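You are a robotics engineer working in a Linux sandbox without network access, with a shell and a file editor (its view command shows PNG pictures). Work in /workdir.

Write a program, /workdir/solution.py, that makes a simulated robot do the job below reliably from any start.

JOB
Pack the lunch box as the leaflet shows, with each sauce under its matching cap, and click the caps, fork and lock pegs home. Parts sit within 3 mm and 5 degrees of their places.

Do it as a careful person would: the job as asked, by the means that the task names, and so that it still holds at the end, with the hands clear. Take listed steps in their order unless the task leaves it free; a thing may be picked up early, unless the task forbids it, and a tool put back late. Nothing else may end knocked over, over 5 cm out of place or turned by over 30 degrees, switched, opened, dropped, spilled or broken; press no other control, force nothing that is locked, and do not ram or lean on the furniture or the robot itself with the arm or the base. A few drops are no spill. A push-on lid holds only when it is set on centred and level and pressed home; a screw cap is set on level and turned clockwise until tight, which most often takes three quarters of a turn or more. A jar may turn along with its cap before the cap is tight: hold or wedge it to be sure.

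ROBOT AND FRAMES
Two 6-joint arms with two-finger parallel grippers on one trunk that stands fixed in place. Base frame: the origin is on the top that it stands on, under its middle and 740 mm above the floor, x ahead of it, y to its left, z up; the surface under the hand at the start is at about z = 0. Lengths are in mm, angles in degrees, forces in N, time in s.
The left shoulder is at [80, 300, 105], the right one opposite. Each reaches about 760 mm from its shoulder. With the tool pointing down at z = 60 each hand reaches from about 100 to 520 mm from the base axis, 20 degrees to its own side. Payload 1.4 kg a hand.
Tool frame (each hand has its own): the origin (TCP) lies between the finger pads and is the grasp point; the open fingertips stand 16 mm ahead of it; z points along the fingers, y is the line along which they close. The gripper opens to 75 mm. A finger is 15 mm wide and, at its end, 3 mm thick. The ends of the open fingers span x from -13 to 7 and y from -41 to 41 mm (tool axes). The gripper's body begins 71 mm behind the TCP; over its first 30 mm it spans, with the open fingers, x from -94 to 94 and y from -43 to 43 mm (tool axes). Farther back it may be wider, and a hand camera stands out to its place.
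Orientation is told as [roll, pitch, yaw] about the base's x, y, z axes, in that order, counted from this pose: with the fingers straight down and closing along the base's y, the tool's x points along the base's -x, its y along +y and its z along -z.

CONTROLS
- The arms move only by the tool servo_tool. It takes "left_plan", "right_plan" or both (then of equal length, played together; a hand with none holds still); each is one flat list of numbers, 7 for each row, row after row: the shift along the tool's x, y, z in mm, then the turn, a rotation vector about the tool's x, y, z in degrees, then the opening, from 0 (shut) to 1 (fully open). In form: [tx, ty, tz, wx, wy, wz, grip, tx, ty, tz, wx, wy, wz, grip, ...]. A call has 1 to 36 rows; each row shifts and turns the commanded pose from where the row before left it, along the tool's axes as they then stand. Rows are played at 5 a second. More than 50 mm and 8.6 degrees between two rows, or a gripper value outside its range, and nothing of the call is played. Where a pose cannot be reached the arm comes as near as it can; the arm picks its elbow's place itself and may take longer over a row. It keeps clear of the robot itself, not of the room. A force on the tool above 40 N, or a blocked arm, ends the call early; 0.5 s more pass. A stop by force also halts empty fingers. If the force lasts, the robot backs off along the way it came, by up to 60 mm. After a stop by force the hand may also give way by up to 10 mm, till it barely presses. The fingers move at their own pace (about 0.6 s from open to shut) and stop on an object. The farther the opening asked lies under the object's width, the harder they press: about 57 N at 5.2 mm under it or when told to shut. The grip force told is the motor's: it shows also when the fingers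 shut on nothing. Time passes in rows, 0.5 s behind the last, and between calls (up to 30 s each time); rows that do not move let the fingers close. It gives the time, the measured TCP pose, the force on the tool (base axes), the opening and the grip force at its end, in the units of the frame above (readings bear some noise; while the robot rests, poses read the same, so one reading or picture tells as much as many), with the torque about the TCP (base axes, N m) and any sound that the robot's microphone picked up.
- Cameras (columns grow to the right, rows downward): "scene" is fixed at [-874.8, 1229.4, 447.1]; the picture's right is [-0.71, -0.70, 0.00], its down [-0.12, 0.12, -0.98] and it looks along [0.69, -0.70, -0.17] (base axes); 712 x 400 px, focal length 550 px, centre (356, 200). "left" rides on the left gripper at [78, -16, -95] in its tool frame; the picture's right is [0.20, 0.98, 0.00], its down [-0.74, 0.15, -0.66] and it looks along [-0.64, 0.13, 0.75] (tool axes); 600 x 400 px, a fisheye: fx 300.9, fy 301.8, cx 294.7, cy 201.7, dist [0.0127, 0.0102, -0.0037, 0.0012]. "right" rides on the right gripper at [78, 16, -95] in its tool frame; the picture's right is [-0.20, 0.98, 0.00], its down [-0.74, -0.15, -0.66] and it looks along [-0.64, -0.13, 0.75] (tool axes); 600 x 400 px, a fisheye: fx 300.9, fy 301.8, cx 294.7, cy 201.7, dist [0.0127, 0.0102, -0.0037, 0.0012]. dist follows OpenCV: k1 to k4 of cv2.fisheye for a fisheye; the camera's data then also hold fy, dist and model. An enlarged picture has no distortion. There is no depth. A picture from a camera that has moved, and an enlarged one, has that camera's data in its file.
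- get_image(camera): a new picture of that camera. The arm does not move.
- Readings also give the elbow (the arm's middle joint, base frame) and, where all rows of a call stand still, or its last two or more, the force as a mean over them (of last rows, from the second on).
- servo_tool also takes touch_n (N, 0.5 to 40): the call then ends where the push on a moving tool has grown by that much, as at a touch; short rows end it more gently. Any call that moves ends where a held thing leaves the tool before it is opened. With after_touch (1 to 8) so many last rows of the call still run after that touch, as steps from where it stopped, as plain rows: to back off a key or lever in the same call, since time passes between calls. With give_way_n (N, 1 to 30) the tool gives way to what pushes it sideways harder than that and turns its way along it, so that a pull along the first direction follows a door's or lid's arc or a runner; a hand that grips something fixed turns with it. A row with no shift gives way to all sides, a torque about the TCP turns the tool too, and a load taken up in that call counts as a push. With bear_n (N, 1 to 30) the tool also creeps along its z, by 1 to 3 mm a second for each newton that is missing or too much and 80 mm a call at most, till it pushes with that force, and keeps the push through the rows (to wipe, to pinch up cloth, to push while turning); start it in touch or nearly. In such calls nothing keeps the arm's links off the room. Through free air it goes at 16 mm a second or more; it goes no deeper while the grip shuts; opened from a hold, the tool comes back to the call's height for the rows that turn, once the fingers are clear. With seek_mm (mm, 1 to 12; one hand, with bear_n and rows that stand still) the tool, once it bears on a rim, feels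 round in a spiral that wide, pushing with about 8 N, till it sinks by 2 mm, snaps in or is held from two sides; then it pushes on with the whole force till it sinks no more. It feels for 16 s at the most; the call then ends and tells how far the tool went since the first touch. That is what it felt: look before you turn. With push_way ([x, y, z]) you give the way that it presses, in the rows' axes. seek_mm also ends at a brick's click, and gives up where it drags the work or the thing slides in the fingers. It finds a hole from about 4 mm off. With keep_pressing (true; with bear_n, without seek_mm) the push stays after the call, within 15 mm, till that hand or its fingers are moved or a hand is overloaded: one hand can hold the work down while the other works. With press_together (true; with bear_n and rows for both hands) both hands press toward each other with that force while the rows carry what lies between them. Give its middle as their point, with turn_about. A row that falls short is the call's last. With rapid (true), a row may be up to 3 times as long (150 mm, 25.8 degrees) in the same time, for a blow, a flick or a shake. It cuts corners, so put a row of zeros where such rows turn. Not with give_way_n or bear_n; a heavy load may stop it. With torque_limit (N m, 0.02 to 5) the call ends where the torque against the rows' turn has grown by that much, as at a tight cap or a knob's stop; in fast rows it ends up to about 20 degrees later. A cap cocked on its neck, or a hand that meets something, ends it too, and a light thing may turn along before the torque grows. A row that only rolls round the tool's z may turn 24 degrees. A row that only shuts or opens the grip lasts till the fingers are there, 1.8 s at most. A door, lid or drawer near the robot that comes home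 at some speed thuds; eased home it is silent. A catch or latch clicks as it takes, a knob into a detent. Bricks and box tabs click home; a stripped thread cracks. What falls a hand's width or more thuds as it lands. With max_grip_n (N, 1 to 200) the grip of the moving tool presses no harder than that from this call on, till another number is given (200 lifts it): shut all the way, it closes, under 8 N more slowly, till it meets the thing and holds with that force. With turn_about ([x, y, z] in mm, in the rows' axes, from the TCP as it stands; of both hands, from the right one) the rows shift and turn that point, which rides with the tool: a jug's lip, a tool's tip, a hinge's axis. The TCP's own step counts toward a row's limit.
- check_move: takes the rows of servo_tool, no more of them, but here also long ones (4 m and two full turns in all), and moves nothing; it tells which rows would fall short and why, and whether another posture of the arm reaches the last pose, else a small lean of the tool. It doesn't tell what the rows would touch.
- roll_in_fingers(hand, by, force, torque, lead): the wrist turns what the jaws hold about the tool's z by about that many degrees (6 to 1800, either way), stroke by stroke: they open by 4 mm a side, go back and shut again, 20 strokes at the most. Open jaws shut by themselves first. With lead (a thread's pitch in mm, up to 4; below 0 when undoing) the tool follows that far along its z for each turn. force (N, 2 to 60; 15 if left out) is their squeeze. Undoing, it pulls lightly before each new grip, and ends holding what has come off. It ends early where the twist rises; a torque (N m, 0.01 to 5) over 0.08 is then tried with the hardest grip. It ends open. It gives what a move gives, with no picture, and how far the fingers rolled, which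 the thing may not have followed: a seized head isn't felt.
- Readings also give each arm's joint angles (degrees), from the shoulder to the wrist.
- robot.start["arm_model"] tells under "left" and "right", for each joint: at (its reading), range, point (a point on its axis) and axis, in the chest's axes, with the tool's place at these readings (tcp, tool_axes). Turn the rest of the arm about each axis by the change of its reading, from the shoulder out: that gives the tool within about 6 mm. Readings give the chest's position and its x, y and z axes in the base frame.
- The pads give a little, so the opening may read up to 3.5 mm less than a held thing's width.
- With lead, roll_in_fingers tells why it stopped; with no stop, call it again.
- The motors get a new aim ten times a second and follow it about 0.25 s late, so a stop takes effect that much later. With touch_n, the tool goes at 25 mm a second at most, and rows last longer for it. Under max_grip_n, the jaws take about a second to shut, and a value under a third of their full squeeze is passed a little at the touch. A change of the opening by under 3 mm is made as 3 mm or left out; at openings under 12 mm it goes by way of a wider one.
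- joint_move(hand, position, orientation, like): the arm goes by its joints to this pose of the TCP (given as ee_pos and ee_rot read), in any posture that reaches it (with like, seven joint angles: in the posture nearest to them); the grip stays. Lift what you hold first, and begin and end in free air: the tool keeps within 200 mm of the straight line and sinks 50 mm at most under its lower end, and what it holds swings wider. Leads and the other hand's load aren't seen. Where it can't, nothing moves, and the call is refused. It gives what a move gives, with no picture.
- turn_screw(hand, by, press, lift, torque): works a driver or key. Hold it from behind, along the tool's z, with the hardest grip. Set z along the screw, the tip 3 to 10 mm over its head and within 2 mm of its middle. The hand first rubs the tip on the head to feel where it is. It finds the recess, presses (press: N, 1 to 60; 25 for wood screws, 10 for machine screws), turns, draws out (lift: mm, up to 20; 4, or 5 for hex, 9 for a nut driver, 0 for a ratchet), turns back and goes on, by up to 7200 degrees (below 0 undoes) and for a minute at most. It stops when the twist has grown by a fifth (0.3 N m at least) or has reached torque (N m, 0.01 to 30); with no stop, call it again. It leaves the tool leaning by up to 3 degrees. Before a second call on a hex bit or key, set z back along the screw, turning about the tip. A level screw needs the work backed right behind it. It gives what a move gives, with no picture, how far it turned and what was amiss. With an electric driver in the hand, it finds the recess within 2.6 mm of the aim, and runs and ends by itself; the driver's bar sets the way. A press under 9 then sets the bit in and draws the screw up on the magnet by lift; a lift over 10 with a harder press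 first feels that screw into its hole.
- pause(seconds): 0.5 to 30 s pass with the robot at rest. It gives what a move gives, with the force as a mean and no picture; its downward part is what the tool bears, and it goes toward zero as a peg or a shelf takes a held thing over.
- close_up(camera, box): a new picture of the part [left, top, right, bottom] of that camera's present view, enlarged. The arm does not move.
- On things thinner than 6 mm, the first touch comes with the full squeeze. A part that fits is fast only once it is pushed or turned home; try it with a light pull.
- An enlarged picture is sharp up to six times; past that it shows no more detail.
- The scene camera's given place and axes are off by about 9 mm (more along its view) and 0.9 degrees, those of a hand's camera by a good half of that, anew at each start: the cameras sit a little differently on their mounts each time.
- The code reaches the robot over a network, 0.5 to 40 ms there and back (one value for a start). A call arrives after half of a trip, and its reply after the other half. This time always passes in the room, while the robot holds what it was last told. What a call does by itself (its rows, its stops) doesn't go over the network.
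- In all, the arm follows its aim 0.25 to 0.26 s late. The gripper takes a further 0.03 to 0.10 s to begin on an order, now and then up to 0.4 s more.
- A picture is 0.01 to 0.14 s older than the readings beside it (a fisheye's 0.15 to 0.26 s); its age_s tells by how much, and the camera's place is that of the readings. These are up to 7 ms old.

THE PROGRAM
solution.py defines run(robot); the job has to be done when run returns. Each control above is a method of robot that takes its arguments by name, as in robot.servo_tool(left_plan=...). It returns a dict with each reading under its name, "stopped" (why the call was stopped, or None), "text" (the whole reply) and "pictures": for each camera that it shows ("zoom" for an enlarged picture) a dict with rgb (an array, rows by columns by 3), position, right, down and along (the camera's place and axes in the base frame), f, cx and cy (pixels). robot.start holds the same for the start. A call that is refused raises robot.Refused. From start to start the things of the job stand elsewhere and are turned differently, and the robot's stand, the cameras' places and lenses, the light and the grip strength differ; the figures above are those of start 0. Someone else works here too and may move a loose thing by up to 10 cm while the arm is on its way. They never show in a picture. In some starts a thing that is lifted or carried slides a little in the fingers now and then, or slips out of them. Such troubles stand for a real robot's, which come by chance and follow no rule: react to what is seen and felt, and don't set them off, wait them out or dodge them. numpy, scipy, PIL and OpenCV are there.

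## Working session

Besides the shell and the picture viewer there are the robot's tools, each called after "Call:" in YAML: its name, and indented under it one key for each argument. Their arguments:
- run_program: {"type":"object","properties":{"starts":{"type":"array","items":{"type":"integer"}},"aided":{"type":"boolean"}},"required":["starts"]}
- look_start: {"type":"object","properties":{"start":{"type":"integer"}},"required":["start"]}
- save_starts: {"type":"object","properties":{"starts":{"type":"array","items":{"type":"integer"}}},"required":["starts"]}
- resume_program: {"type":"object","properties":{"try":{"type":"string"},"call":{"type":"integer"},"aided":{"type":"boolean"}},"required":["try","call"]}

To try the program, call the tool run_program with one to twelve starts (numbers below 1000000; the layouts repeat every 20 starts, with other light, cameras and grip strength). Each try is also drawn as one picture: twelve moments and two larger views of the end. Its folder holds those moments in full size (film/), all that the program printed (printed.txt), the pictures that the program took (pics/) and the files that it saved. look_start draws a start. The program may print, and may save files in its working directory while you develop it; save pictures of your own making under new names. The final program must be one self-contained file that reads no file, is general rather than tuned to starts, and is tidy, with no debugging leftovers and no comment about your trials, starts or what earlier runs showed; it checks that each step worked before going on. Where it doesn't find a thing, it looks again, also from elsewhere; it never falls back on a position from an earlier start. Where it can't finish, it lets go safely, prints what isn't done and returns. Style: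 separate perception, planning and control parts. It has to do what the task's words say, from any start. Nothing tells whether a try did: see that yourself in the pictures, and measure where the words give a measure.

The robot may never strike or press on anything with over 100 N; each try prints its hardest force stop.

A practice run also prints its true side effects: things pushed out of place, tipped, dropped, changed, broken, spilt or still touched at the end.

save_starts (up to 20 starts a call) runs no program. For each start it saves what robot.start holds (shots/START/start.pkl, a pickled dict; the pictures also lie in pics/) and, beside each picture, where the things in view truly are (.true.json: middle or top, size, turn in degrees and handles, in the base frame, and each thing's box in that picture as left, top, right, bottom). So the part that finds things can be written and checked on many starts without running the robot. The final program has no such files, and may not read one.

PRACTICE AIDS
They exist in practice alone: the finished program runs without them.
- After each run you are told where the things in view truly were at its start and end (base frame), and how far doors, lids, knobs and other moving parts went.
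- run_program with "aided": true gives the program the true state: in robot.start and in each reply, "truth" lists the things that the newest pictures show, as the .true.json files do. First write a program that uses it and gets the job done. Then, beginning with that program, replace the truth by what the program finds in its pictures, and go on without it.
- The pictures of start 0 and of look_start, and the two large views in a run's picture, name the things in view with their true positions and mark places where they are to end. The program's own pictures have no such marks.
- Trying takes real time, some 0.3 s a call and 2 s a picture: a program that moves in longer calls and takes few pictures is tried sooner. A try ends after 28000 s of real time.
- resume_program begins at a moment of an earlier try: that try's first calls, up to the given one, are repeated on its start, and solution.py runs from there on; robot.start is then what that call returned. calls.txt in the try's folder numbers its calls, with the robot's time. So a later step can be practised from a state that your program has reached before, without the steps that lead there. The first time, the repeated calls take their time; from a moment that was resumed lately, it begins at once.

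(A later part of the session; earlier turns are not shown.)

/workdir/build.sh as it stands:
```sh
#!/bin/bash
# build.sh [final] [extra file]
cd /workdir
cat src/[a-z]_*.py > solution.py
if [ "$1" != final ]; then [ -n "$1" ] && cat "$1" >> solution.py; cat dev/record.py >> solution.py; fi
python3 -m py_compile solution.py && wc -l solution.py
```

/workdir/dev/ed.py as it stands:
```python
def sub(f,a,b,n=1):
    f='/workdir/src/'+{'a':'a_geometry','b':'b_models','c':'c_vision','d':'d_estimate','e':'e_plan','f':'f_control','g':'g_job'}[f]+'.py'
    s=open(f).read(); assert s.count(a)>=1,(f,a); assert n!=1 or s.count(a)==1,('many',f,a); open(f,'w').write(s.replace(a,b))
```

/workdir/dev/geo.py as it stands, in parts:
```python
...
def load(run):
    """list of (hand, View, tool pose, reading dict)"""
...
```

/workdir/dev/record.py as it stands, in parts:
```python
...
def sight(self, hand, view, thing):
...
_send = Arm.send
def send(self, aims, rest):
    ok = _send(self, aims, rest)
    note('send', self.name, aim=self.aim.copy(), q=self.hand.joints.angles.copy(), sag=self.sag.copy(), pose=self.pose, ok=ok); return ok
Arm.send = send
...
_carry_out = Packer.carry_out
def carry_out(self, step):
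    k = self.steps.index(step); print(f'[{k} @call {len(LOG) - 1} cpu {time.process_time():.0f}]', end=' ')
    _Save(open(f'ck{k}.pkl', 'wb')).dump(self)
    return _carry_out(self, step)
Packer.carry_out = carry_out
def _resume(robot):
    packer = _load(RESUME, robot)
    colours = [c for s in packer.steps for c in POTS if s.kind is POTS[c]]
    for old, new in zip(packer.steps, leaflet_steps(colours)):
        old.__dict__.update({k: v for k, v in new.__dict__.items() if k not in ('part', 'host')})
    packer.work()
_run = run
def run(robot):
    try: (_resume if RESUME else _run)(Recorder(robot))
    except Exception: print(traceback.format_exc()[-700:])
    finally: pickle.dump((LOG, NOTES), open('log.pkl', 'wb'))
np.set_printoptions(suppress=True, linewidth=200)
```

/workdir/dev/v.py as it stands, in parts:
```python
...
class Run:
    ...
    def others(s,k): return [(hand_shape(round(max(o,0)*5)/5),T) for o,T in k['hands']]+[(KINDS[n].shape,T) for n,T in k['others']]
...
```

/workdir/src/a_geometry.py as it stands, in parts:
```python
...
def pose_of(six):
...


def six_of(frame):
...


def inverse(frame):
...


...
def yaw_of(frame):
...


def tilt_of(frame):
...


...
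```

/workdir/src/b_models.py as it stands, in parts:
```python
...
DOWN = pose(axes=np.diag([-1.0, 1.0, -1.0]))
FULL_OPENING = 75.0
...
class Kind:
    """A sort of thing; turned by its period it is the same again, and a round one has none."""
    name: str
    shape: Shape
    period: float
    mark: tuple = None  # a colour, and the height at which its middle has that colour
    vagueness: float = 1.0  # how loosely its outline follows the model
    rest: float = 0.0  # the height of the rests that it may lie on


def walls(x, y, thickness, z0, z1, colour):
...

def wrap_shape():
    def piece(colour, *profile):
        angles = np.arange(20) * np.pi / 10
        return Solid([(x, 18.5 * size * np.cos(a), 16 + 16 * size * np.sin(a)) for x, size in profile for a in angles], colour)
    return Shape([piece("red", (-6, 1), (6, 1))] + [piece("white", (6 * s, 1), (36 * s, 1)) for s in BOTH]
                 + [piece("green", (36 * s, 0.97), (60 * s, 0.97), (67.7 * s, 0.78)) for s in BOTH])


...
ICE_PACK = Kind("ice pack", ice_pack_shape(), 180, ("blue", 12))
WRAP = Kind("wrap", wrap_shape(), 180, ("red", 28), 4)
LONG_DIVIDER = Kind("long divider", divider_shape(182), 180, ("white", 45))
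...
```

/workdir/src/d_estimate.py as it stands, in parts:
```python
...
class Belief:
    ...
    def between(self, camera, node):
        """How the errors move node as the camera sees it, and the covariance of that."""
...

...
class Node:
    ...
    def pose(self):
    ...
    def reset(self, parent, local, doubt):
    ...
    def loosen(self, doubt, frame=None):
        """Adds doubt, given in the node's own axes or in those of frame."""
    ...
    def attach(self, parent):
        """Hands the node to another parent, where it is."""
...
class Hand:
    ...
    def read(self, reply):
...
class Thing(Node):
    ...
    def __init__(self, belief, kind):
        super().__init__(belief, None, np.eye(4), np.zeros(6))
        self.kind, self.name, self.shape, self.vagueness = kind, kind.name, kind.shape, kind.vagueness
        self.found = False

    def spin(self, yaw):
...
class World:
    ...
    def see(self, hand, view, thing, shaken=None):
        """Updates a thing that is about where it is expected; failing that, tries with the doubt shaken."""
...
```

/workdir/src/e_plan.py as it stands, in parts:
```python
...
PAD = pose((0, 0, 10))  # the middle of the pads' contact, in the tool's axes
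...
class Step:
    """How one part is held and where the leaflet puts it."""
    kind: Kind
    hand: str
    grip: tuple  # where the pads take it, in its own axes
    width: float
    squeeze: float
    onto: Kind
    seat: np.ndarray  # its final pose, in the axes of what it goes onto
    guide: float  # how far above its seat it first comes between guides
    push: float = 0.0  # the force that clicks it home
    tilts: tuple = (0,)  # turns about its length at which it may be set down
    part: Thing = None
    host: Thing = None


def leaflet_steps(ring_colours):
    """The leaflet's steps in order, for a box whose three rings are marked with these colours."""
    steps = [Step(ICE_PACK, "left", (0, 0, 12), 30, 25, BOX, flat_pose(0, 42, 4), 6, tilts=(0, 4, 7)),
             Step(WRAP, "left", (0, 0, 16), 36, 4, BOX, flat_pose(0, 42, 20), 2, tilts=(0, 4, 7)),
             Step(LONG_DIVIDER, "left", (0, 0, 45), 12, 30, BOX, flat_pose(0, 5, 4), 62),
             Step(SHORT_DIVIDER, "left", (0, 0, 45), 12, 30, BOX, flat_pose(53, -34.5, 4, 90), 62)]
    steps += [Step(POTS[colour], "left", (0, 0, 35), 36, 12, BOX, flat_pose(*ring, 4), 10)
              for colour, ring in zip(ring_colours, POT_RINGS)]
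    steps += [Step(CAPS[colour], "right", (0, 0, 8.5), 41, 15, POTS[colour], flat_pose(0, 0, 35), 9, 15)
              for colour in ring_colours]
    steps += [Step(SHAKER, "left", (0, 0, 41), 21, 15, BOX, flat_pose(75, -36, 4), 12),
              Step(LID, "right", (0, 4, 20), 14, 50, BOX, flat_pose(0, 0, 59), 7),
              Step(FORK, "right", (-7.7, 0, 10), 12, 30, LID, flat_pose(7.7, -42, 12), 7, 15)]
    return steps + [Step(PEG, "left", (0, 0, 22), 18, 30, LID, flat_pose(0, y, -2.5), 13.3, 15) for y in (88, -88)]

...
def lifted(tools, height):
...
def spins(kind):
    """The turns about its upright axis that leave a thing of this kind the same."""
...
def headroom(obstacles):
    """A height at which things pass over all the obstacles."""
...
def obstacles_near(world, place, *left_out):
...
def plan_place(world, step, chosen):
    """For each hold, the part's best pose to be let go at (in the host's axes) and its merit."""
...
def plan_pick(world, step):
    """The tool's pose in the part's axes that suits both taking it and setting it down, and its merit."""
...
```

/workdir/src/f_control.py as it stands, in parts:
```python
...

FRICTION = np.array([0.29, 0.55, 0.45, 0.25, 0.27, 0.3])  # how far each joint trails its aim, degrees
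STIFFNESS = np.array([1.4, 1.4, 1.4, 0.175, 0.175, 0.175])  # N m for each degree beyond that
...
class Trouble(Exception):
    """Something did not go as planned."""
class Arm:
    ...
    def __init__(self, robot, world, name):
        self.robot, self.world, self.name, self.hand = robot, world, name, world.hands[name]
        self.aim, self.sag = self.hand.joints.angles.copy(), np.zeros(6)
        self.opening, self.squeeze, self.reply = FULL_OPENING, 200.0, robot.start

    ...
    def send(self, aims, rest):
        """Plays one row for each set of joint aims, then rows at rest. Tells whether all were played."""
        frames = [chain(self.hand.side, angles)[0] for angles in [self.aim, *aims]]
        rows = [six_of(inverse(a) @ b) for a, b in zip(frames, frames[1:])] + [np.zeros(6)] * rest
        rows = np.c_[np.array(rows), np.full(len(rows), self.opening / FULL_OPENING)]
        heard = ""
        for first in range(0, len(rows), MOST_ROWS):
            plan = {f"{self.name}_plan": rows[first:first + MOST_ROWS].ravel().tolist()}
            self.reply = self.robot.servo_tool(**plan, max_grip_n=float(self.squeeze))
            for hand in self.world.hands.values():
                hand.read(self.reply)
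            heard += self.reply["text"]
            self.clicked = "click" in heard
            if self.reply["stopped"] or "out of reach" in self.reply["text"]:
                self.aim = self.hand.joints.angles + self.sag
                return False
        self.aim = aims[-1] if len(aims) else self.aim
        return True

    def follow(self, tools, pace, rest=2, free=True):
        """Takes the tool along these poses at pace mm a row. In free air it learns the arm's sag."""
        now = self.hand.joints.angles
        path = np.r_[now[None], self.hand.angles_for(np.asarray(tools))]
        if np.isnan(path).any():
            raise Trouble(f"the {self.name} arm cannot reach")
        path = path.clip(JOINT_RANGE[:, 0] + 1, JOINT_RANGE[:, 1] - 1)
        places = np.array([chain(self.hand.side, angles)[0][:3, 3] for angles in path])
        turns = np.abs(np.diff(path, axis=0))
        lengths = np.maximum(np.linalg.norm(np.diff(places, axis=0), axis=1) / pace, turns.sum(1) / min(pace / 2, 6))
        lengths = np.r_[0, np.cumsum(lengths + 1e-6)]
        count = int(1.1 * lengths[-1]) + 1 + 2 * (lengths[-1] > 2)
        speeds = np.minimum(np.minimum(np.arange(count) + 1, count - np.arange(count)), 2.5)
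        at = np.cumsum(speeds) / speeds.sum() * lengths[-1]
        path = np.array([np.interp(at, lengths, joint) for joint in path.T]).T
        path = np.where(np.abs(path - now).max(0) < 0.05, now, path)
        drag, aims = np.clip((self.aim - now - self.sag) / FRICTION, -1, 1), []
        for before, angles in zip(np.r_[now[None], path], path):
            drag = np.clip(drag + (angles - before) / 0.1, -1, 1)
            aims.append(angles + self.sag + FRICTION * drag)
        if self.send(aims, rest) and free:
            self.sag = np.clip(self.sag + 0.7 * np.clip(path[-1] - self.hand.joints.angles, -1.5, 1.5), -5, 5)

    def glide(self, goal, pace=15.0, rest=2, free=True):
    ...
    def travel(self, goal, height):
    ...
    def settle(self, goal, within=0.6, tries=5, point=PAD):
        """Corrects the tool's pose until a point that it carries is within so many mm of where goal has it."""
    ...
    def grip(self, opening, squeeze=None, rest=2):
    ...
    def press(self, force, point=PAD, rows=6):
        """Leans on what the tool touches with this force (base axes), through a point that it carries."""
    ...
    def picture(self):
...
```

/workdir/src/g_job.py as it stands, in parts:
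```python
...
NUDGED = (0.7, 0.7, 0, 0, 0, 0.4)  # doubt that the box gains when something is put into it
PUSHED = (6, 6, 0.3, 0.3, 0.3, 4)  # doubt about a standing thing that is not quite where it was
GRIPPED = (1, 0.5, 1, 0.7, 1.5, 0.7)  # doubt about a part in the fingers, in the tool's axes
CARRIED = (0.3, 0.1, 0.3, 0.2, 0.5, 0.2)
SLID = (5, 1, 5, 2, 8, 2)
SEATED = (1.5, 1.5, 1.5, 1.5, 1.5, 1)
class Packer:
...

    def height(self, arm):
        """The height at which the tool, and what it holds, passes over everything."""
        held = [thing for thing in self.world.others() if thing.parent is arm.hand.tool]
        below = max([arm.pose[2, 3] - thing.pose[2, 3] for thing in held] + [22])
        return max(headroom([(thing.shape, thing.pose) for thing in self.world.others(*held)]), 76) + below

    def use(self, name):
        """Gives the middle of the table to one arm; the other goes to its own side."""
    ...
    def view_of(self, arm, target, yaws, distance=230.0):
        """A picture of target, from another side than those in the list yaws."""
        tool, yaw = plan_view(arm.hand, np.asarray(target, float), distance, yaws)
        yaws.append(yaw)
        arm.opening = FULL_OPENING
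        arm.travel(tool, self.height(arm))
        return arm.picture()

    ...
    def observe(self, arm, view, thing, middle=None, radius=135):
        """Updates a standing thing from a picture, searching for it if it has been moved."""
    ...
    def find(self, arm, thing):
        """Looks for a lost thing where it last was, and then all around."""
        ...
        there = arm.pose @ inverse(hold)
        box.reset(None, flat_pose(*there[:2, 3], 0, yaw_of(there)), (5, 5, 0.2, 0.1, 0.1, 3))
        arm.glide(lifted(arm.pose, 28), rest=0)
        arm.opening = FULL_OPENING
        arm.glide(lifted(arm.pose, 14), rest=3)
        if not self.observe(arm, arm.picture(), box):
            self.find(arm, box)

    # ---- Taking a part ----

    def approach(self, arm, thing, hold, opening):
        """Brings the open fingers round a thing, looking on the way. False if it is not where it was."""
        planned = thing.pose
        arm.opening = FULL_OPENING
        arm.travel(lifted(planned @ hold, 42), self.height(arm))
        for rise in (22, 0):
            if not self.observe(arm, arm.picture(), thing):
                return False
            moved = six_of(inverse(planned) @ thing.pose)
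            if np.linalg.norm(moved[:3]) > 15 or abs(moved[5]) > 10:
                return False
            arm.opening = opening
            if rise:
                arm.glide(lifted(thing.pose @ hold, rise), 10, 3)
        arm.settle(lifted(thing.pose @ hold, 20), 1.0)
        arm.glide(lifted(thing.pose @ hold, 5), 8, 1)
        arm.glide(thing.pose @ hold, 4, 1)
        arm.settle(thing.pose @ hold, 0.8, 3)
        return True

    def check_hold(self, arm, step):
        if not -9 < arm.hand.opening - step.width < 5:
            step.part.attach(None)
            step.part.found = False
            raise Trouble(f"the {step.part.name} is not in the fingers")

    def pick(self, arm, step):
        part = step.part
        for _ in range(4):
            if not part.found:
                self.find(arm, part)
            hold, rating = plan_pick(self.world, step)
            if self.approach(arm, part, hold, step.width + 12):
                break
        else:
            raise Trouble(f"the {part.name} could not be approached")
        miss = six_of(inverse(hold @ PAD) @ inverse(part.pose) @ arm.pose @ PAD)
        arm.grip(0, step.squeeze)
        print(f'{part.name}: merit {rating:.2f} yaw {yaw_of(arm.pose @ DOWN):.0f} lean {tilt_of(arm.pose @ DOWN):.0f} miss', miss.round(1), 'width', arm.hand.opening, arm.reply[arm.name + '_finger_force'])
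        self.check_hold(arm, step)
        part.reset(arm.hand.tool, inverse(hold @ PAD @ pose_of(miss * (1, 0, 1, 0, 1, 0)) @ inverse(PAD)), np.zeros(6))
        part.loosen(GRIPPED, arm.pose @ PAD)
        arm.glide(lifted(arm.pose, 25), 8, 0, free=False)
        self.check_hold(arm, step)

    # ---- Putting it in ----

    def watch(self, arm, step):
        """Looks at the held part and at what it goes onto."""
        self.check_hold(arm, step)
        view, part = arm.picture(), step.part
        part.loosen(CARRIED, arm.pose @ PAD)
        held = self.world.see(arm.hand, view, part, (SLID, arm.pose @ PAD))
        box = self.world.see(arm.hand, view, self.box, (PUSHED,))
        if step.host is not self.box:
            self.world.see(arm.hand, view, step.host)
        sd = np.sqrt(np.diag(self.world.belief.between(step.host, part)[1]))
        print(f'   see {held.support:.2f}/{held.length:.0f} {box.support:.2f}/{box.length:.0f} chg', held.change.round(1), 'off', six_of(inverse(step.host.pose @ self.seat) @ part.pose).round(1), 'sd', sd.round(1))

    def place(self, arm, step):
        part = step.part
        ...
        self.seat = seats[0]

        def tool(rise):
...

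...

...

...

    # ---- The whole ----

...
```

View /workdir/pics/m.png

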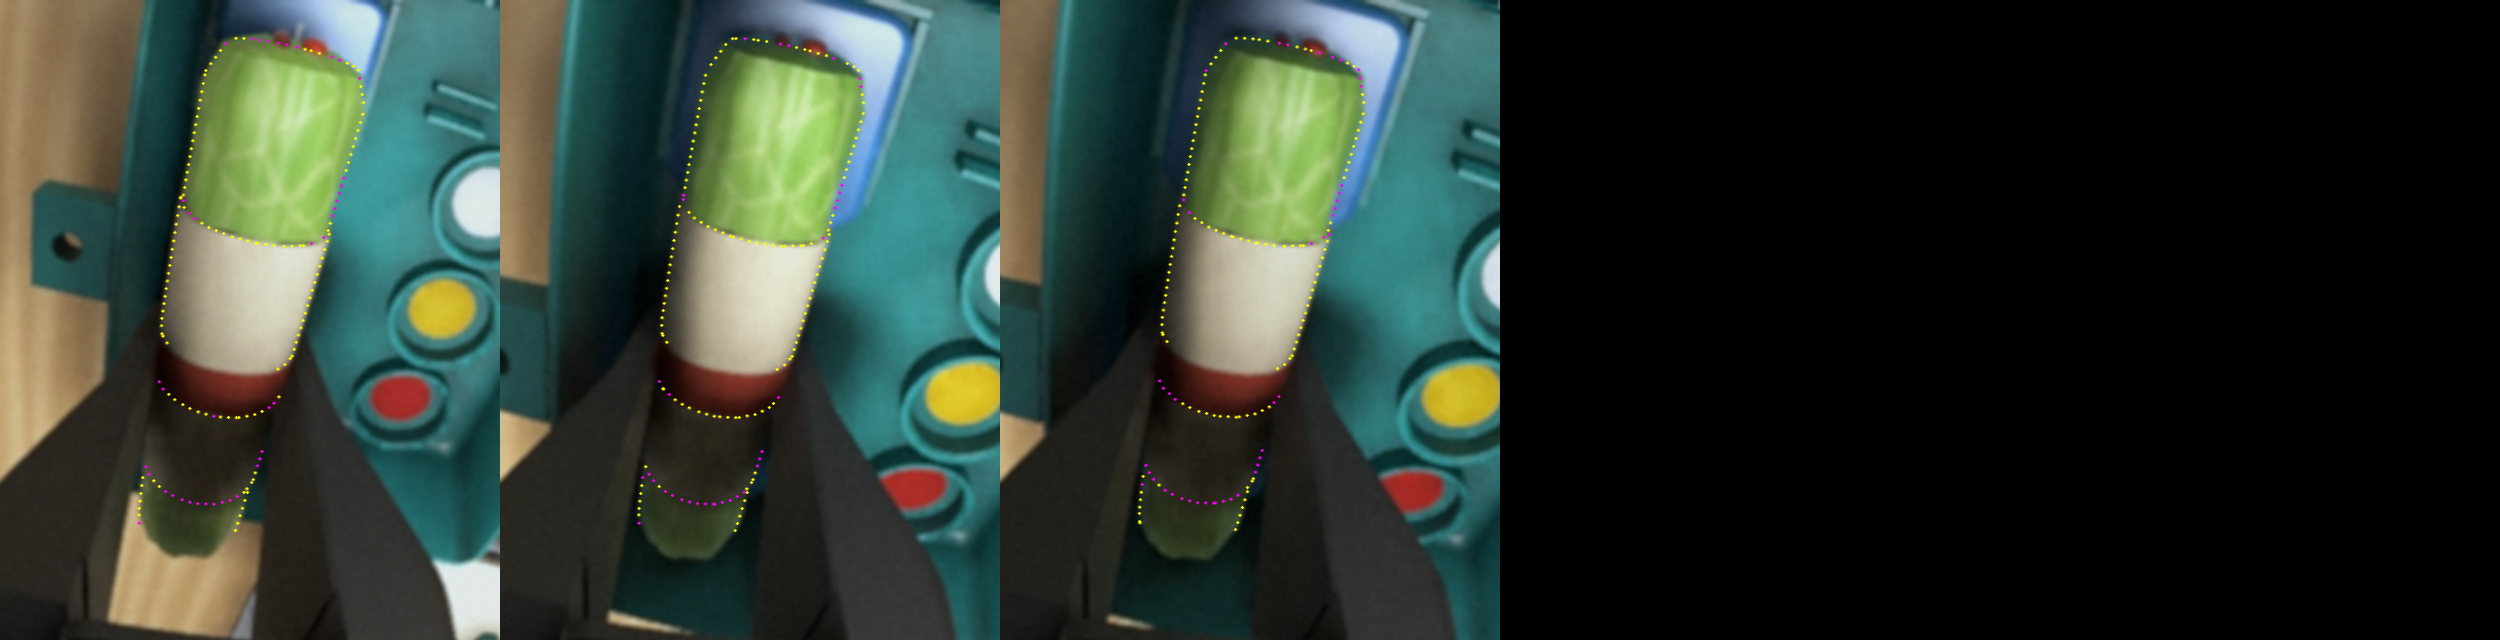

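```bash
cd /workdir/dev && python3 - <<'EOF'
from ed import sub
sub('b','def wrap_shape():','def wrap_shape(width):')
sub('b','18.5 * size * np.cos(a)','width / 2 * size * np.cos(a)')
sub('b','''    rest: float = 0.0  # the height of the rests that it may lie on
''','''    rest: float = 0.0  # the height of the rests that it may lie on
    squeezed: Shape = None  # its shape in the fingers, if it is soft
''')
sub('b','''Kind("wrap", wrap_shape(), 180, ("red", 28), 4)''','''Kind("wrap", wrap_shape(37), 180, ("red", 28), 4, squeezed=wrap_shape(30.6))''')
sub('d','''        self.kind, self.name, self.shape, self.vagueness = kind, kind.name, kind.shape, kind.vagueness
        self.found = False
''','''        self.kind, self.name, self.vagueness, self.found = kind, kind.name, kind.vagueness, False

    @property
    def held(self):
        return self.parent is not None and not isinstance(self.parent, Thing)

    @property
    def shape(self):
        return self.held and self.kind.squeezed or self.kind.shape

    def lose(self):
        self.attach(None)
        self.found = False
''')
sub('f','FRICTION = np.array([0.29, 0.55, 0.45, 0.25, 0.27, 0.3])','FRICTION = np.array([0.21, 0.5, 0.42, 0.22, 0.19, 0.17])')
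sub('f','''        """Plays one row for each set of joint aims, then rows at rest. Tells whether all were played."""''','''        """Plays one row for each set of joint aims, then rows at rest."""''')
sub('f','''        heard = ""
''','')
sub('f','''            heard += self.reply["text"]
            self.clicked = "click" in heard
            if self.reply["stopped"] or "out of reach" in self.reply["text"]:
                self.aim = self.hand.joints.angles + self.sag
                return False
        self.aim = aims[-1] if len(aims) else self.aim
        return True
''','''            self.clicks += "click" in self.reply["text"]
            if self.reply["stopped"]:
                self.aim = self.hand.joints.angles.copy()
                raise Trouble(self.reply["stopped"])
            if "out of reach" in self.reply["text"]:
                self.aim = self.hand.joints.angles + self.sag
                raise Trouble(f"the {self.name} arm fell short")
        self.aim = aims[-1] if len(aims) else self.aim
''')
sub('f','''self.reply = FULL_OPENING, 200.0, robot.start''','''self.reply, self.clicks = FULL_OPENING, 200.0, robot.start, 0''')
sub('f','''        if self.send(aims, rest) and free:''','''        self.send(aims, rest)
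        if free:''')
sub('f','np.abs(path - now).max(0) < 0.05','np.abs(path - now).max(0) < 0.07')
s=open('../src/g_job.py').read()
a=s.index('    # ---- Taking a part ----');b=s.index('    # ---- The whole ----')
s=s[:a]+'''    # ---- Taking a part ----

    def approach(self, arm, thing, hold, opening):
        """Brings the open fingers round a thing, looking on the way. False if it is not where it was."""
        planned = thing.pose
        arm.opening = FULL_OPENING
        arm.travel(lifted(planned @ hold, 42), self.height(arm))
        for rise in (22, 0):
            if not self.observe(arm, arm.picture(), thing):
                return False
            moved = six_of(inverse(planned) @ thing.pose)
            if np.linalg.norm(moved[:3]) > 15 or abs(moved[5]) > 10:
                return False
            arm.opening = opening
            if rise:
                arm.glide(lifted(thing.pose @ hold, rise), 10, 3)
        arm.settle(lifted(thing.pose @ hold, 20), 1.0)
        arm.glide(lifted(thing.pose @ hold, 5), 8, 1)
        arm.glide(thing.pose @ hold, 4, 1)
        arm.settle(thing.pose @ hold, 0.8, 3)
        return True

    def check_hold(self, arm, step):
        if not step.fits(arm.hand.opening):
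            raise Trouble(f"the {step.part.name} is not in the fingers")

    def pick(self, arm, step):
        part = step.part
        for _ in range(4):
            if not part.found:
                self.find(arm, part)
            hold, rating = plan_pick(self.world, step)
            if self.approach(arm, part, hold, step.width + 12):
                break
        else:
            raise Trouble(f"the {part.name} could not be approached")
        miss = six_of(inverse(hold @ PAD) @ inverse(part.pose) @ arm.pose @ PAD)
        if np.linalg.norm(miss[:3]) > 4:
            raise Trouble(f"the fingers did not get round the {part.name}")
        arm.grip(0, step.squeeze)
        print(f'{part.name}: merit {rating:.2f} yaw {yaw_of(arm.pose @ DOWN):.0f} lean {tilt_of(arm.pose @ DOWN):.0f} miss', miss.round(1), 'width', arm.hand.opening, arm.reply[arm.name + '_finger_force'])
        part.reset(arm.hand.tool, inverse(hold @ PAD @ pose_of(miss * (1, 0, 1, 0, 1, 0)) @ inverse(PAD)), np.zeros(6))
        part.loosen(GRIPPED, arm.pose @ PAD)
        self.check_hold(arm, step)
        arm.glide(lifted(arm.pose, 25), 8, 0, free=False)
        self.check_hold(arm, step)

    # ---- Putting it in ----

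    def watch(self, arm, step):
        """Looks at the held part and at what it goes onto."""
        self.check_hold(arm, step)
        view, part = arm.picture(), step.part
        part.loosen(CARRIED, arm.pose @ PAD)
        held = self.world.see(arm.hand, view, part, (SLID, arm.pose @ PAD))
        box = self.world.see(arm.hand, view, self.box, (PUSHED,))
        host = box if step.host is self.box else self.world.see(arm.hand, view, step.host)
        sd = np.sqrt(np.diag(self.world.belief.between(step.host, part)[1]))
        print(f'   see {held.support:.2f}/{held.length:.0f} {box.support:.2f}/{box.length:.0f} {host.support:.2f} chg', held.change.round(1), 'off', six_of(inverse(step.host.pose @ step.goal) @ part.pose).round(1), 'sd', sd.round(1))

    def align(self, arm, step, rise):
        """Brings the held part to so far above its seat, by sight."""
        self.lower(arm, step, rise)
        for _ in range(3):
            arm.grip(0, rest=2)
            self.watch(arm, step)
            if np.linalg.norm(step.offset()[:2]) < 0.8 and np.abs(step.offset()[3:5]).max() < 1.2:
                return
            arm.settle(step.tool(rise), 0.6, 4, step.part.local)

    def lower(self, arm, step, rise):
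        """Lowers the held part in short moves to so far above its seat, or until something stops it."""
        now = step.offset()[2]
        for aim in np.linspace(now, rise, int(abs(now - rise) / 9) + 2)[1:]:
            arm.glide(step.tool(aim), 5, 1, free=aim > step.guide + 1)
            if step.offset()[2] - aim > 4:
                break

    def push_home(self, arm, step, point):
        """Presses harder and harder through a point that the tool carries, until the part clicks."""
        for force in (0.6 * step.push, step.push, 1.4 * step.push, 1.8 * step.push):
            if arm.clicks:
                break
            arm.press(np.array([0, 0, -force]), point)
            print('   press', force, step.offset().round(1), arm.reply[arm.name + '_force'], [l for l in arm.reply['text'].split('\\n') if not l.startswith(('left', 'right', 'time_s', 'chest'))])
        arm.glide(arm.pose, rest=1, free=False)

    def place(self, arm, step):
        part = step.part
        step.goal = plan_place(self.world, step, inverse(part.local)[None])[0][0]
        clear = headroom(obstacles_near(self.world, step.tool(0)[:3, 3], part)) - (step.host.pose @ step.seat)[2, 3]
        arm.travel(step.tool(clear), self.height(arm))
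        self.watch(arm, step)
        arm.settle(step.tool(clear - 2), 1.0, point=part.local)
        self.align(arm, step, step.guide + 4)
        arm.clicks = 0
        self.lower(arm, step, -2)
        print('   down', step.offset().round(1), arm.reply[arm.name + '_force'], arm.clicks)
        if step.offset()[2] > (step.guide - 1 if step.push else 2):
            self.box.loosen(NUDGED)
            raise Trouble(f"the {part.name} does not go in")
        if step.push:
            self.push_home(arm, step, part.local)
        arm.glide(arm.pose, rest=1, free=False)
        arm.grip(step.width + 6)
        part.reset(step.host, step.upright(), np.multiply(SEATED, (1, 1, 1, 1, 1, bool(step.kind.period))))
        self.box.loosen(NUDGED)
        self.back_off(arm)

    def back_off(self, arm):
        """Lifts the hand straight up over everything; empty fingers then open."""
        arm.glide(lifted(arm.pose, max(self.height(arm) - arm.pose[2, 3] - 8, 15)), 10, 0, free=False)
        if not self.load(arm):
            arm.opening = FULL_OPENING
        arm.glide(lifted(arm.pose, 8), 10, 3)

    def check_seat(self, arm, step):
        view = arm.picture()
        self.world.see(arm.hand, view, self.box, (PUSHED,))
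        seen = self.world.see(arm.hand, view, step.part, (2 * np.array(SEATED),))
        print(f'   set {seen.support:.2f}/{seen.length:.0f}', six_of(inverse(step.upright()) @ step.part.local).round(1))

'''+s[b:]
a=s.index('    def carry_out(');b=s.index('def run(')
s=s[:a]+'''    def carry_out(self, step):
        arm, part = self.use(step.hand), step.part
        for _ in range(5):
            try:
                if not part.held:
                    self.pick(arm, step)
                self.place(arm, step)
                return self.check_seat(arm, step)
            except Trouble as trouble:
                print(f"Trying again: {trouble}")
                if part.held and not step.fits(arm.hand.opening):
                    part.lose()
                self.back_off(arm)
        raise Trouble(f"the {part.name} is not in its place")


'''+s[b:]
open('../src/g_job.py','w').write(s)
sub('g','''    def height(self, arm):
        """The height at which the tool, and what it holds, passes over everything."""
        held = [thing for thing in self.world.others() if thing.parent is arm.hand.tool]
''','''    def load(self, arm):
        return [thing for thing in self.world.others() if thing.parent is arm.hand.tool]

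    def height(self, arm):
        """The height at which the tool, and what it holds, passes over everything."""
        held = self.load(arm)
''')
sub('g','''        arm.opening = FULL_OPENING
        arm.travel(tool, self.height(arm))''','''        if not self.load(arm):
            arm.opening = FULL_OPENING
        arm.travel(tool, self.height(arm))''')
sub('e','''    host: Thing = None
''','''    host: Thing = None
    goal: np.ndarray = None  # the pose, like seat, at which it is to be let go

    def fits(self, opening):
        return -9 < opening - self.width < 5

    def tool(self, rise):
        """The tool's pose at which the held part is so far above its goal."""
        return lifted(self.host.pose @ self.goal @ inverse(self.part.local), rise)

    def offset(self):
        return six_of(inverse(self.upright()) @ inverse(self.host.pose) @ self.part.pose @ inverse(self.goal) @ self.upright())

    def upright(self):
        """The seat, with the part the same way round as at its goal."""
        return max(self.seat @ spins(self.kind), key=lambda seat: np.trace(inverse(seat) @ self.goal))
''')
s=open('record.py').read()
s=s.replace("    ok = _send(self, aims, rest)\n","    ok = _send(self, aims, rest)\n").replace("if k not in ('part', 'host')})","if k not in ('part', 'host', 'goal')})\n    for arm in packer.arms.values(): arm.clicks = 0")
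open('record.py','w').write(s)
EOF
cd .. && ./build.sh
```

```text
1696 solution.py
```

Call:
run_program:
  starts: [0]
  aided: true

```text
start 0: the program ran to its end; ended at 439 s after 273 calls; force stops 0; side effects: lunch short is still touched; picture: runs/017_start0/film.png
truly, at the start (base frame, mm): lunch box middle [342.0, 25.0, 33.0], turned 97.0 degrees; ice pack middle [410.0, 371.0, 12.0], turned -88.0 degrees; rolled lettuce wrap middle [340.0, 368.0, 20.0], turned -88.0 degrees; long divider middle [281.0, 354.0, 30.0], turned -88.0 degrees; short divider middle [285.0, 219.0, 30.0], turned -88.0 degrees; ketchup pot middle [226.0, 347.0, 26.0], turned -88.0 degrees; mustard pot middle [228.0, 277.0, 26.0], turned -88.0 degrees; mayo pot middle [223.0, 417.0, 26.0], turned -88.0 degrees; mini shaker middle [229.0, 207.0, 29.0], turned -88.0 degrees; lunch box lid middle [359.0, -229.0, 20.0], turned -92.0 degrees; red pot cap middle [294.0, -372.0, 10.0], turned -92.0 degrees; yellow pot cap middle [430.0, -376.0, 10.0], turned -92.0 degrees; white pot cap middle [362.0, -374.0, 10.0], turned -92.0 degrees; lunch fork middle [236.0, -216.0, 17.0], turned -92.0 degrees; lock peg middle [415.0, 224.0, 19.0], turned -88.0 degrees; lock peg middle [350.0, 221.0, 19.0], turned -88.0 degrees
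truly, at the end (base frame, mm): lunch box middle [236.0, -3.0, 33.0], turned 89.0 degrees; ice pack middle [194.0, -2.0, 12.0], turned 89.0 degrees; rolled lettuce wrap middle [193.0, -3.0, 36.0], turned -91.0 degrees; long divider middle [230.0, -3.0, 30.0], turned 89.0 degrees; short divider middle [272.0, 51.0, 108.0], turned 0.0 degrees; ketchup pot middle [226.0, 347.0, 26.0], turned -88.0 degrees; mustard pot middle [228.0, 277.0, 26.0], turned -88.0 degrees; mayo pot middle [223.0, 417.0, 26.0], turned -88.0 degrees; mini shaker middle [229.0, 207.0, 29.0], turned -88.0 degrees; lunch box lid middle [359.0, -229.0, 20.0], turned -92.0 degrees; red pot cap middle [294.0, -372.0, 10.0], turned -92.0 degrees; yellow pot cap middle [430.0, -376.0, 10.0], turned -92.0 degrees; white pot cap middle [362.0, -374.0, 10.0], turned -92.0 degrees; lunch fork middle [236.0, -216.0, 17.0], turned -92.0 degrees; lock peg middle [415.0, 224.0, 19.0], turned -88.0 degrees; lock peg middle [350.0, 221.0, 19.0], turned -88.0 degrees
  0.7  0.  -0.4 -0. ] off [ 0.5 -0.3 73.6 -0.1 -0.3 -0.3] sd [0.5 0.2 0.5 0.2 0.3 0.2]
   see 0.62/150 1.00/407 1.00 chg [-0.2 -0.  -0.6 -0.   0.3 -0. ] off [-0.9  0.5 66.5  0.1  0.3  0.1] sd [0.4 0.2 0.4 0.2 0.3 0.2]
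   see 0.60/145 1.00/412 1.00 chg [-0.   0.  -0.4 -0.   0.2 -0. ] off [-0.9  0.4 65.9  0.1  0.3 -0. ] sd [0.4 0.2 0.4 0.2 0.3 0.2]
   see 0.60/144 1.00/413 1.00 chg [ 0.1  0.  -0.2  0.  -0.   0. ] off [-0.8  0.2 65.9  0.1  0.1 -0.1] sd [0.4 0.2 0.4 0.2 0.3 0.2]
   down [-0.7 -0.7  4.7 -0.2  0.1 -0.1] [-0.6, 0.0, 7.5] 0
Trying again: the short divider does not go in
   see 0.58/142 1.00/406 1.00 chg [ 0.1  0.1 -0.1  0.  -0.1  0. ] off [ 1.1 -2.1 71.6 -0.5 -0.7  0.4] sd [0.5 0.2 0.5 0.2 0.3 0.2]
   see 0.62/150 1.00/410 1.00 chg [ 0.1  0.   0.   0.  -0.  -0. ] off [-1.3  1.1 63.9  0.6  0.3  0. ] sd [0.4 0.2 0.4 0.2 0.3 0.2]
   see 0.58/139 1.00/405 1.00 chg [ 0.  0.  0.  0. -0.  0.] off [-0.5  0.3 66.5  0.1 -0.1  0.1] sd [0.4 0.2 0.5 0.2 0.3 0.2]
   down [-1.1 -0.4  5.3 -0.   0.5 -0. ] [0.2, -0.8, 5.0] 0
Trying again: the short divider does not go in
   see 0.59/144 0.99/397 0.99 chg [ 0.2 -0.   1.   0.  -0.6 -0. ] off [ 0.3 -0.4 72.4  0.1 -0.3  0. ] sd [0.5 0.2 0.5 0.2 0.3 0.2]
   see 0.61/143 1.00/417 1.00 chg [-0.3 -0.1  0.1 -0.   0.1 -0. ] off [-0.6 -0.4 67.9 -0.   0.1 -0. ] sd [0.4 0.2 0.5 0.2 0.3 0.2]
   down [-2.4 -0.   5.1 -0.1  0.6 -0. ] [0.3, -0.2, 8.2] 0
Trying again: the short divider does not go in
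   see 0.58/140 1.00/410 1.00 chg [ 0.9 -0.  -0.3 -0.1 -1.   0.1] off [ 1.2 -0.5 74.  -0.3 -1.1 -0. ] sd [0.5 0.2 0.5 0.2 0.3 0.2]
   see 0.59/142 1.00/412 1.00 chg [ 0.6  0.  -0.2  0.  -0.6 -0. ] off [ 0.2  0.  67.6  0.1 -0.6  0. ] sd [0.4 0.2 0.5 0.2 0.3 0.2]
   down [-3.  -0.  64.  -0.4  0.2  0. ] [-0.1, -1.1, 6.6] 0
Trying again: the short divider does not go in
Traceback (most recent call last):
  File "solution.py", line 1693, in run
    try: (_resume if RESUME else _run)(Recorder(robot))
         ~~~~~~~~~~~~~~~~~~~~~~~~~~~~~^^^^^^^^^^^^^^^^^
  File "solution.py", line 1632, in run
    Packer(robot).pack()
    ~~~~~~~~~~~~~~~~~~^^
  File "solution.py", line 1607, in pack
    self.work()
    ~~~~~~~~~^^
  File "solution.py", line 1611, in work
    self.carry_out(step)
    ~~~~~~~~~~~~~~^^^^^^
  File "solution.py", line 1682, in carry_out
    return _carry_out(self, step)
  File "solution.py", line 1628, in carry_out
    raise Trouble(f"the {part.name} is not in its place")
<run_path>.Trouble: the short divider is not in its place
```

```bash
cd /workdir; head -32 runs/017_start0/printed.txt | cut -c1-170; cat > dev/tr.py <<'EOF'
"""tr.py run name lo hi: truth of a thing relative to the box, with force, for each call"""
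from v import *
R=Run(sys.argv[1]);name=sys.argv[2];lo,hi=map(int,sys.argv[3:5]);S={i:k for i,a,k in R.N if a[0]=='send'}
for i,(n,k,r) in enumerate(R.L):
    if lo<=i<=hi and n=='servo_tool':
        h='left' if 'left_plan' in k else 'right';tr=r.get('truth',[])
        b=[t for t in tr if t['name']=='lunch box'];p=[t for t in tr if name in t['name']]
        ex=[l for l in r['text'].split('\n') if not l.startswith(('left_','right_','time_s','chest','left joints','right joints'))]
        print(i,len(k[h+'_plan'])//7,r[h+'_ee_pos'],r[h+'_ee_rot'],'w',r[h+'_width'],'F',r[h+'_force'],[(t['centre'],t['yaw'],t['tilt']) for t in b+p],ex or '')
EOF
OMP_NUM_THREADS=1 python3 dev/v.py 017 | cut -c1-100 | tail -22
```

```text
('red', 'yellow', 'white') missing []
box [337.  27.] 97 goal [230.   0.] 90
box [229.   0.] 90 goal [230.   0.] 90
[0 @call 56 cpu 24] ice pack: merit 0.77 yaw 92 lean 0 miss [ 0.3 -0.2  0.4  0.  -0.   0.2] width 29.8 22.1
   see 0.93/142 0.98/421 0.98 chg [ 0.3 -0.2 -3.5  0.7 -1.6 -0.1] off [ 0.5 -8.6 65.9  1.  -1.6  0. ] sd [0.3 0.3 0.6 0.6 0.5 0.2]
   see 0.87/131 1.00/248 1.00 chg [ 0.3  0.3 -1.5  0.1  0.6  0.4] off [ 0.5 -1.9  8.3 -0.   0.5  0.2] sd [0.2 0.2 0.5 0.5 0.5 0.1]
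   see 0.88/136 1.00/250 1.00 chg [ 0.4  0.2 -0.8 -0.1  0.1  0. ] off [ 1.  -0.1  9.6  0.  -0.3 -0.3] sd [0.2 0.2 0.4 0.5 0.4 0.1]
   see 0.92/145 1.00/262 1.00 chg [ 0.3  0.1 -0.2  0.1 -0.2 -0. ] off [-0.1 -0.8  9.8  0.  -0.2 -0.2] sd [0.2 0.2 0.4 0.4 0.4 0.1]
   down [ 0.2 -0.2 -1.2 -0.1 -0.2  0. ] [-0.6, 0.3, 1.3] 0
   set 0.67/246 [-1.4  0.3  1.3  0.4  0.8  0.3]
[1 @call 97 cpu 25] wrap: merit 1.14 yaw -88 lean 6 miss [ 0.4  0.1 -0.4 -0.   0.  -0.2] width 30.9 3.8
   see 0.68/221 0.98/448 0.98 chg [-1.9  0.1  2.5  0.1  0.1  0. ] off [-2.8 -8.9 57.5  0.1  0.3 -0.1] sd [0.6 0.6 0.6 0.8 0.5 0.3]
   see 0.64/211 1.00/268 1.00 chg [-0.3  0.   0.4  0.1  0.1  0. ] off [ 0.7 -1.   7.5  0.3 -0.2 -0.2] sd [0.6 0.5 0.6 0.8 0.5 0.3]
   down [ 0.3 -0.4  1.3 -0.1  0.  -0.2] [0.3, -0.9, 3.8] 0
   set 0.82/332 [ 2.  -0.4 -0.2  0.8 -0.3 -0.2]
[2 @call 127 cpu 26] long divider: merit 1.44 yaw 92 lean 12 miss [ 0.1 -0.3  0.8 -0.1 -0.   0.1] width 11.4 26.2
   see 0.70/289 0.99/494 0.99 chg [ 1.2 -0.5  1.  -0.6 -0.5 -0.2] off [ 0.8 -1.  74.1 -0.6 -0.6  0.2] sd [1.2 0.2 0.7 0.2 1.  0.2]
   see 0.64/252 1.00/496 1.00 chg [-0.   0.   0.1 -0.  -0.  -0. ] off [ 0.  -2.  66.  -0.3 -0.  -0.3] sd [1.1 0.2 0.7 0.2 0.9 0.2]
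   see 0.68/272 0.99/491 0.99 chg [ 0.   0.   0.1  0.1 -0.  -0. ] off [-0.3 -0.  67.4  0.1 -0.1  0. ] sd [1.  0.2 0.7 0.2 0.8 0.1]
   down [ 0.8  0.5  1.1 -0.1  0.  -0.1] [0.7, 0.9, 2.1] 0
   set 0.89/456 [ 1.1 -0.2  0.5  0.1 -0.3 -0. ]
[3 @call 166 cpu 28] short divider: merit 1.44 yaw -88 lean 12 miss [ 0.3 -0.  -1.   0.2  0.1 -0.1] width 11.2 25.7
   see 0.55/133 1.00/413 1.00 chg [ 0.5 -0.2 -3.4  0.3 -2.2  0. ] off [ 0.7 -0.4 69.1  0.  -2.4 -0.1] sd [0.6 0.2 0.6 0.2 0.7 0.2]
   see 0.60/147 1.00/413 1.00 chg [ 0.5 -0.1  0.3  0.1 -1.8 -0.2] off [ 0.4 -0.3 66.5  0.2 -1.8 -0.3] sd [0.5 0.2 0.5 0.2 0.3 0.2]
   see 0.58/140 1.00/410 1.00 chg [ 0.1 -0.   0.   0.  -0.2 -0. ] off [-0.6 -0.1 66.3  0.1 -0.6  0. ] sd [0.4 0.2 0.5 0.2 0.3 0.2]
   down [-0.8 -0.2  5.5 -0.2  0.4 -0.2] [0.7, 0.2, 6.2] 0
Trying again: the short divider does not go in
   see 0.60/145 1.00/417 1.00 chg [ 0.  -0.   0.7  0.  -0.4 -0. ] off [ 0.5 -0.3 73.6 -0.1 -0.3 -0.3] sd [0.5 0.2 0.5 0.2 0.3 0.2]
   see 0.62/150 1.00/407 1.00 chg [-0.2 -0.  -0.6 -0.   0.3 -0. ] off [-0.9  0.5 66.5  0.1  0.3  0.1] sd [0.4 0.2 0.4 0.2 0.3 0.2]
   see 0.60/145 1.00/412 1.00 chg [-0.   0.  -0.4 -0.   0.2 -0. ] off [-0.9  0.4 65.9  0.1  0.3 -0. ] sd [0.4 0.2 0.4 0.2 0.3 0.2]
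   see 0.60/144 1.00/413 1.00 chg [ 0.1  0.  -0.2  0.  -0.   0. ] off [-0.8  0.2 65.9  0.1  0.1 -0.1] sd [0.4 0.2 0.4 0.2 0.3 0.2]
   down [-0.7 -0.7  4.7 -0.2  0.1 -0.1] [-0.6, 0.0, 7.5] 0
130 157_left.png long divider:0.85
132 159_left.png long divider:0.81
142 170_left.png long divider:0.70 long divider:0.71 lunch box:0.99
147 175_left.png long divider:0.64 long divider:0.66 lunch box:1.00
153 181_left.png long divider:0.68 long divider:0.68 lunch box:0.99
166 195_left.png lunch box:1.00 long divider:0.89
168 198_left.png short divider:0.84
170 200_left.png short divider:0.78
179 210_left.png short divider:0.55 short divider:0.55 lunch box:1.00
183 214_left.png short divider:0.60 short divider:0.61 lunch box:1.00
186 217_left.png short divider:0.58 short divider:0.60 lunch box:1.00
198 230_left.png short divider:0.60 short divider:0.60 lunch box:1.00
206 238_left.png short divider:0.62 short divider:0.64 lunch box:1.00
212 245_left.png short divider:0.60 short divider:0.59 lunch box:1.00
218 251_left.png short divider:0.60 short divider:0.60 lunch box:1.00
230 264_left.png short divider:0.58 short divider:0.58 lunch box:1.00
234 268_left.png short divider:0.62 short divider:0.62 lunch box:1.00
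237 271_left.png short divider:0.58 short divider:0.61 lunch box:1.00
249 284_left.png short divider:0.59 short divider:0.58 lunch box:0.99
254 289_left.png short divider:0.61 short divider:0.59 lunch box:1.00
266 301_left.png short divider:0.58 short divider:0.57 lunch box:1.00
270 306_left.png short divider:0.59 short divider:0.61 lunch box:1.00
```

```bash
cd /workdir && OMP_NUM_THREADS=1 python3 dev/tr.py 017 short 168 198; OMP_NUM_THREADS=1 python3 dev/v.py 017 166 179 186 s=1.1
```

```text
169 8 [283.8, 221.9, 83.4] [1.0, -11.1, -85.9] w 25.1 F [-0.7, 0.7, -0.2] [([234.0, -2.0, 33.0], 90.0, 0), ([285.0, 219.0, 30.0], -88.0, 0)] 
171 2 [283.1, 221.3, 79.9] [0.2, -10.9, -85.2] w 25.1 F [-0.8, 0.2, 0.9] [([234.0, -2.0, 33.0], 90.0, 0), ([285.0, 219.0, 30.0], -88.0, 0)] 
172 2 [284.3, 222.6, 80.3] [0.5, -10.7, -85.6] w 25.1 F [1.0, 0.7, -0.7] [([234.0, -2.0, 33.0], 90.0, 0), ([285.0, 219.0, 30.0], -88.0, 0)] 
173 4 [285.9, 222.4, 66.3] [0.6, -10.9, -85.3] w 25.1 F [0.3, -0.6, -0.1] [([234.0, -2.0, 33.0], 90.0, 0), ([285.0, 219.0, 30.0], -88.0, 0)] 
174 3 [284.9, 223.1, 61.8] [0.5, -10.8, -85.2] w 25.1 F [0.7, -0.5, 0.0] [([234.0, -2.0, 33.0], 90.0, 0), ([285.0, 219.0, 30.0], -88.0, 0)] 
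175 2 [284.7, 223.1, 59.8] [0.6, -10.9, -85.1] w 11.2 F [0.3, -0.6, 0.4] [([234.0, -2.0, 33.0], 90.0, 0), ([285.0, 219.0, 30.0], -88.0, 0)] 
176 6 [284.8, 223.1, 84.0] [1.0, -11.1, -85.2] w 11.2 F [-0.2, 1.1, -0.7] [([234.0, -2.0, 33.0], 90.0, 0), ([286.0, 219.0, 54.0], -88.0, 1)] 
177 36 [271.2, 88.0, 134.8] [1.2, -10.9, -14.4] w 10.9 F [-1.3, 1.0, -0.7] [([234.0, -2.0, 33.0], 90.0, 0), ([272.0, 91.0, 95.0], -17.0, 1)] 
178 11 [268.2, 47.5, 135.1] [-0.6, -13.4, 2.5] w 10.9 F [-0.2, 1.1, -0.6] [([234.0, -2.0, 33.0], 90.0, 0), ([270.0, 50.0, 94.0], 0.0, 3)] 
180 7 [270.3, 48.4, 135.5] [-0.8, -11.2, 3.0] w 10.9 F [-0.5, -0.2, -0.1] [([234.0, -2.0, 33.0], 90.0, 0), ([270.0, 50.0, 95.0], 0.0, 1)] 
181 2 [270.5, 48.3, 132.0] [-0.4, -11.0, 2.6] w 10.9 F [-0.2, -0.3, 1.2] [([234.0, -2.0, 33.0], 90.0, 0), ([270.0, 51.0, 91.0], 0.0, 1)] 
182 2 [270.5, 48.3, 131.9] [-0.4, -11.0, 2.6] w 10.9 F [-0.2, -0.1, 1.9] [([234.0, -2.0, 33.0], 90.0, 0), ([270.0, 51.0, 91.0], 0.0, 1)] 
184 6 [271.0, 48.8, 131.5] [-0.5, -9.6, 2.9] w 10.9 F [-0.8, 0.0, -0.2] [([234.0, -2.0, 33.0], 90.0, 0), ([270.0, 51.0, 91.0], 0.0, 0)] 
185 2 [270.8, 49.0, 131.4] [-0.5, -9.6, 2.9] w 10.9 F [-1.3, 0.8, -0.9] [([234.0, -2.0, 33.0], 90.0, 0), ([270.0, 51.0, 91.0], 0.0, 0)] 
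187 4 [271.8, 48.7, 123.3] [-0.5, -8.8, 3.1] w 10.9 F [-0.5, -0.3, 0.6] [([234.0, -2.0, 33.0], 90.0, 0), ([270.0, 51.0, 83.0], 0.0, 1)] 
188 4 [271.6, 49.3, 114.7] [-0.5, -8.8, 2.7] w 10.9 F [0.2, 0.1, 0.3] [([234.0, -2.0, 33.0], 90.0, 0), ([270.0, 51.0, 74.0], 0.0, 1)] 
189 4 [271.1, 48.5, 106.8] [-0.6, -8.8, 2.6] w 10.9 F [0.4, -1.2, 0.4] [([234.0, -2.0, 33.0], 90.0, 0), ([270.0, 51.0, 66.0], 0.0, 1)] 
190 4 [270.7, 48.3, 97.6] [-0.5, -8.6, 2.6] w 10.9 F [0.0, 0.6, 0.6] [([234.0, -2.0, 33.0], 90.0, 0), ([270.0, 51.0, 57.0], 0.0, 1)] 
191 4 [270.4, 48.1, 89.6] [-0.6, -8.6, 2.5] w 10.9 F [0.0, 0.8, 0.4] [([234.0, -2.0, 33.0], 90.0, 0), ([269.0, 51.0, 49.0], 0.0, 1)] 
192 6 [270.2, 47.8, 81.2] [-0.6, -8.6, 2.5] w 10.9 F [-0.2, -0.4, 0.1] [([234.0, -2.0, 33.0], 90.0, 0), ([269.0, 51.0, 41.0], 0.0, 1)] 
193 6 [270.0, 47.5, 72.8] [-0.6, -8.6, 2.5] w 10.9 F [-0.5, 1.1, -0.1] [([234.0, -2.0, 33.0], 90.0, 0), ([269.0, 51.0, 33.0], 0.0, 1)] 
194 6 [270.0, 47.3, 70.7] [-0.7, -8.6, 2.5] w 10.9 F [0.7, 0.2, 6.2] [([234.0, -2.0, 33.0], 90.0, 0), ([269.0, 51.0, 31.0], 0.0, 1)] 
195 9 [271.8, 49.2, 128.7] [-0.6, -8.5, 2.6] w 10.9 F [-0.2, 1.7, -0.8] [([234.0, -2.0, 33.0], 90.0, 0), ([270.0, 51.0, 88.0], 0.0, 1)] 
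196 4 [271.9, 49.1, 139.2] [-0.8, -8.6, 2.6] w 10.9 F [-1.1, 1.1, 0.0] [([234.0, -2.0, 33.0], 90.0, 0), ([270.0, 51.0, 99.0], 0.0, 1)] 
197 4 [271.8, 48.2, 138.0] [-0.6, -8.9, 2.4] w 10.9 F [-0.5, 1.3, 0.9] [([234.0, -2.0, 33.0], 90.0, 0), ([271.0, 51.0, 98.0], 0.0, 1)] 
```

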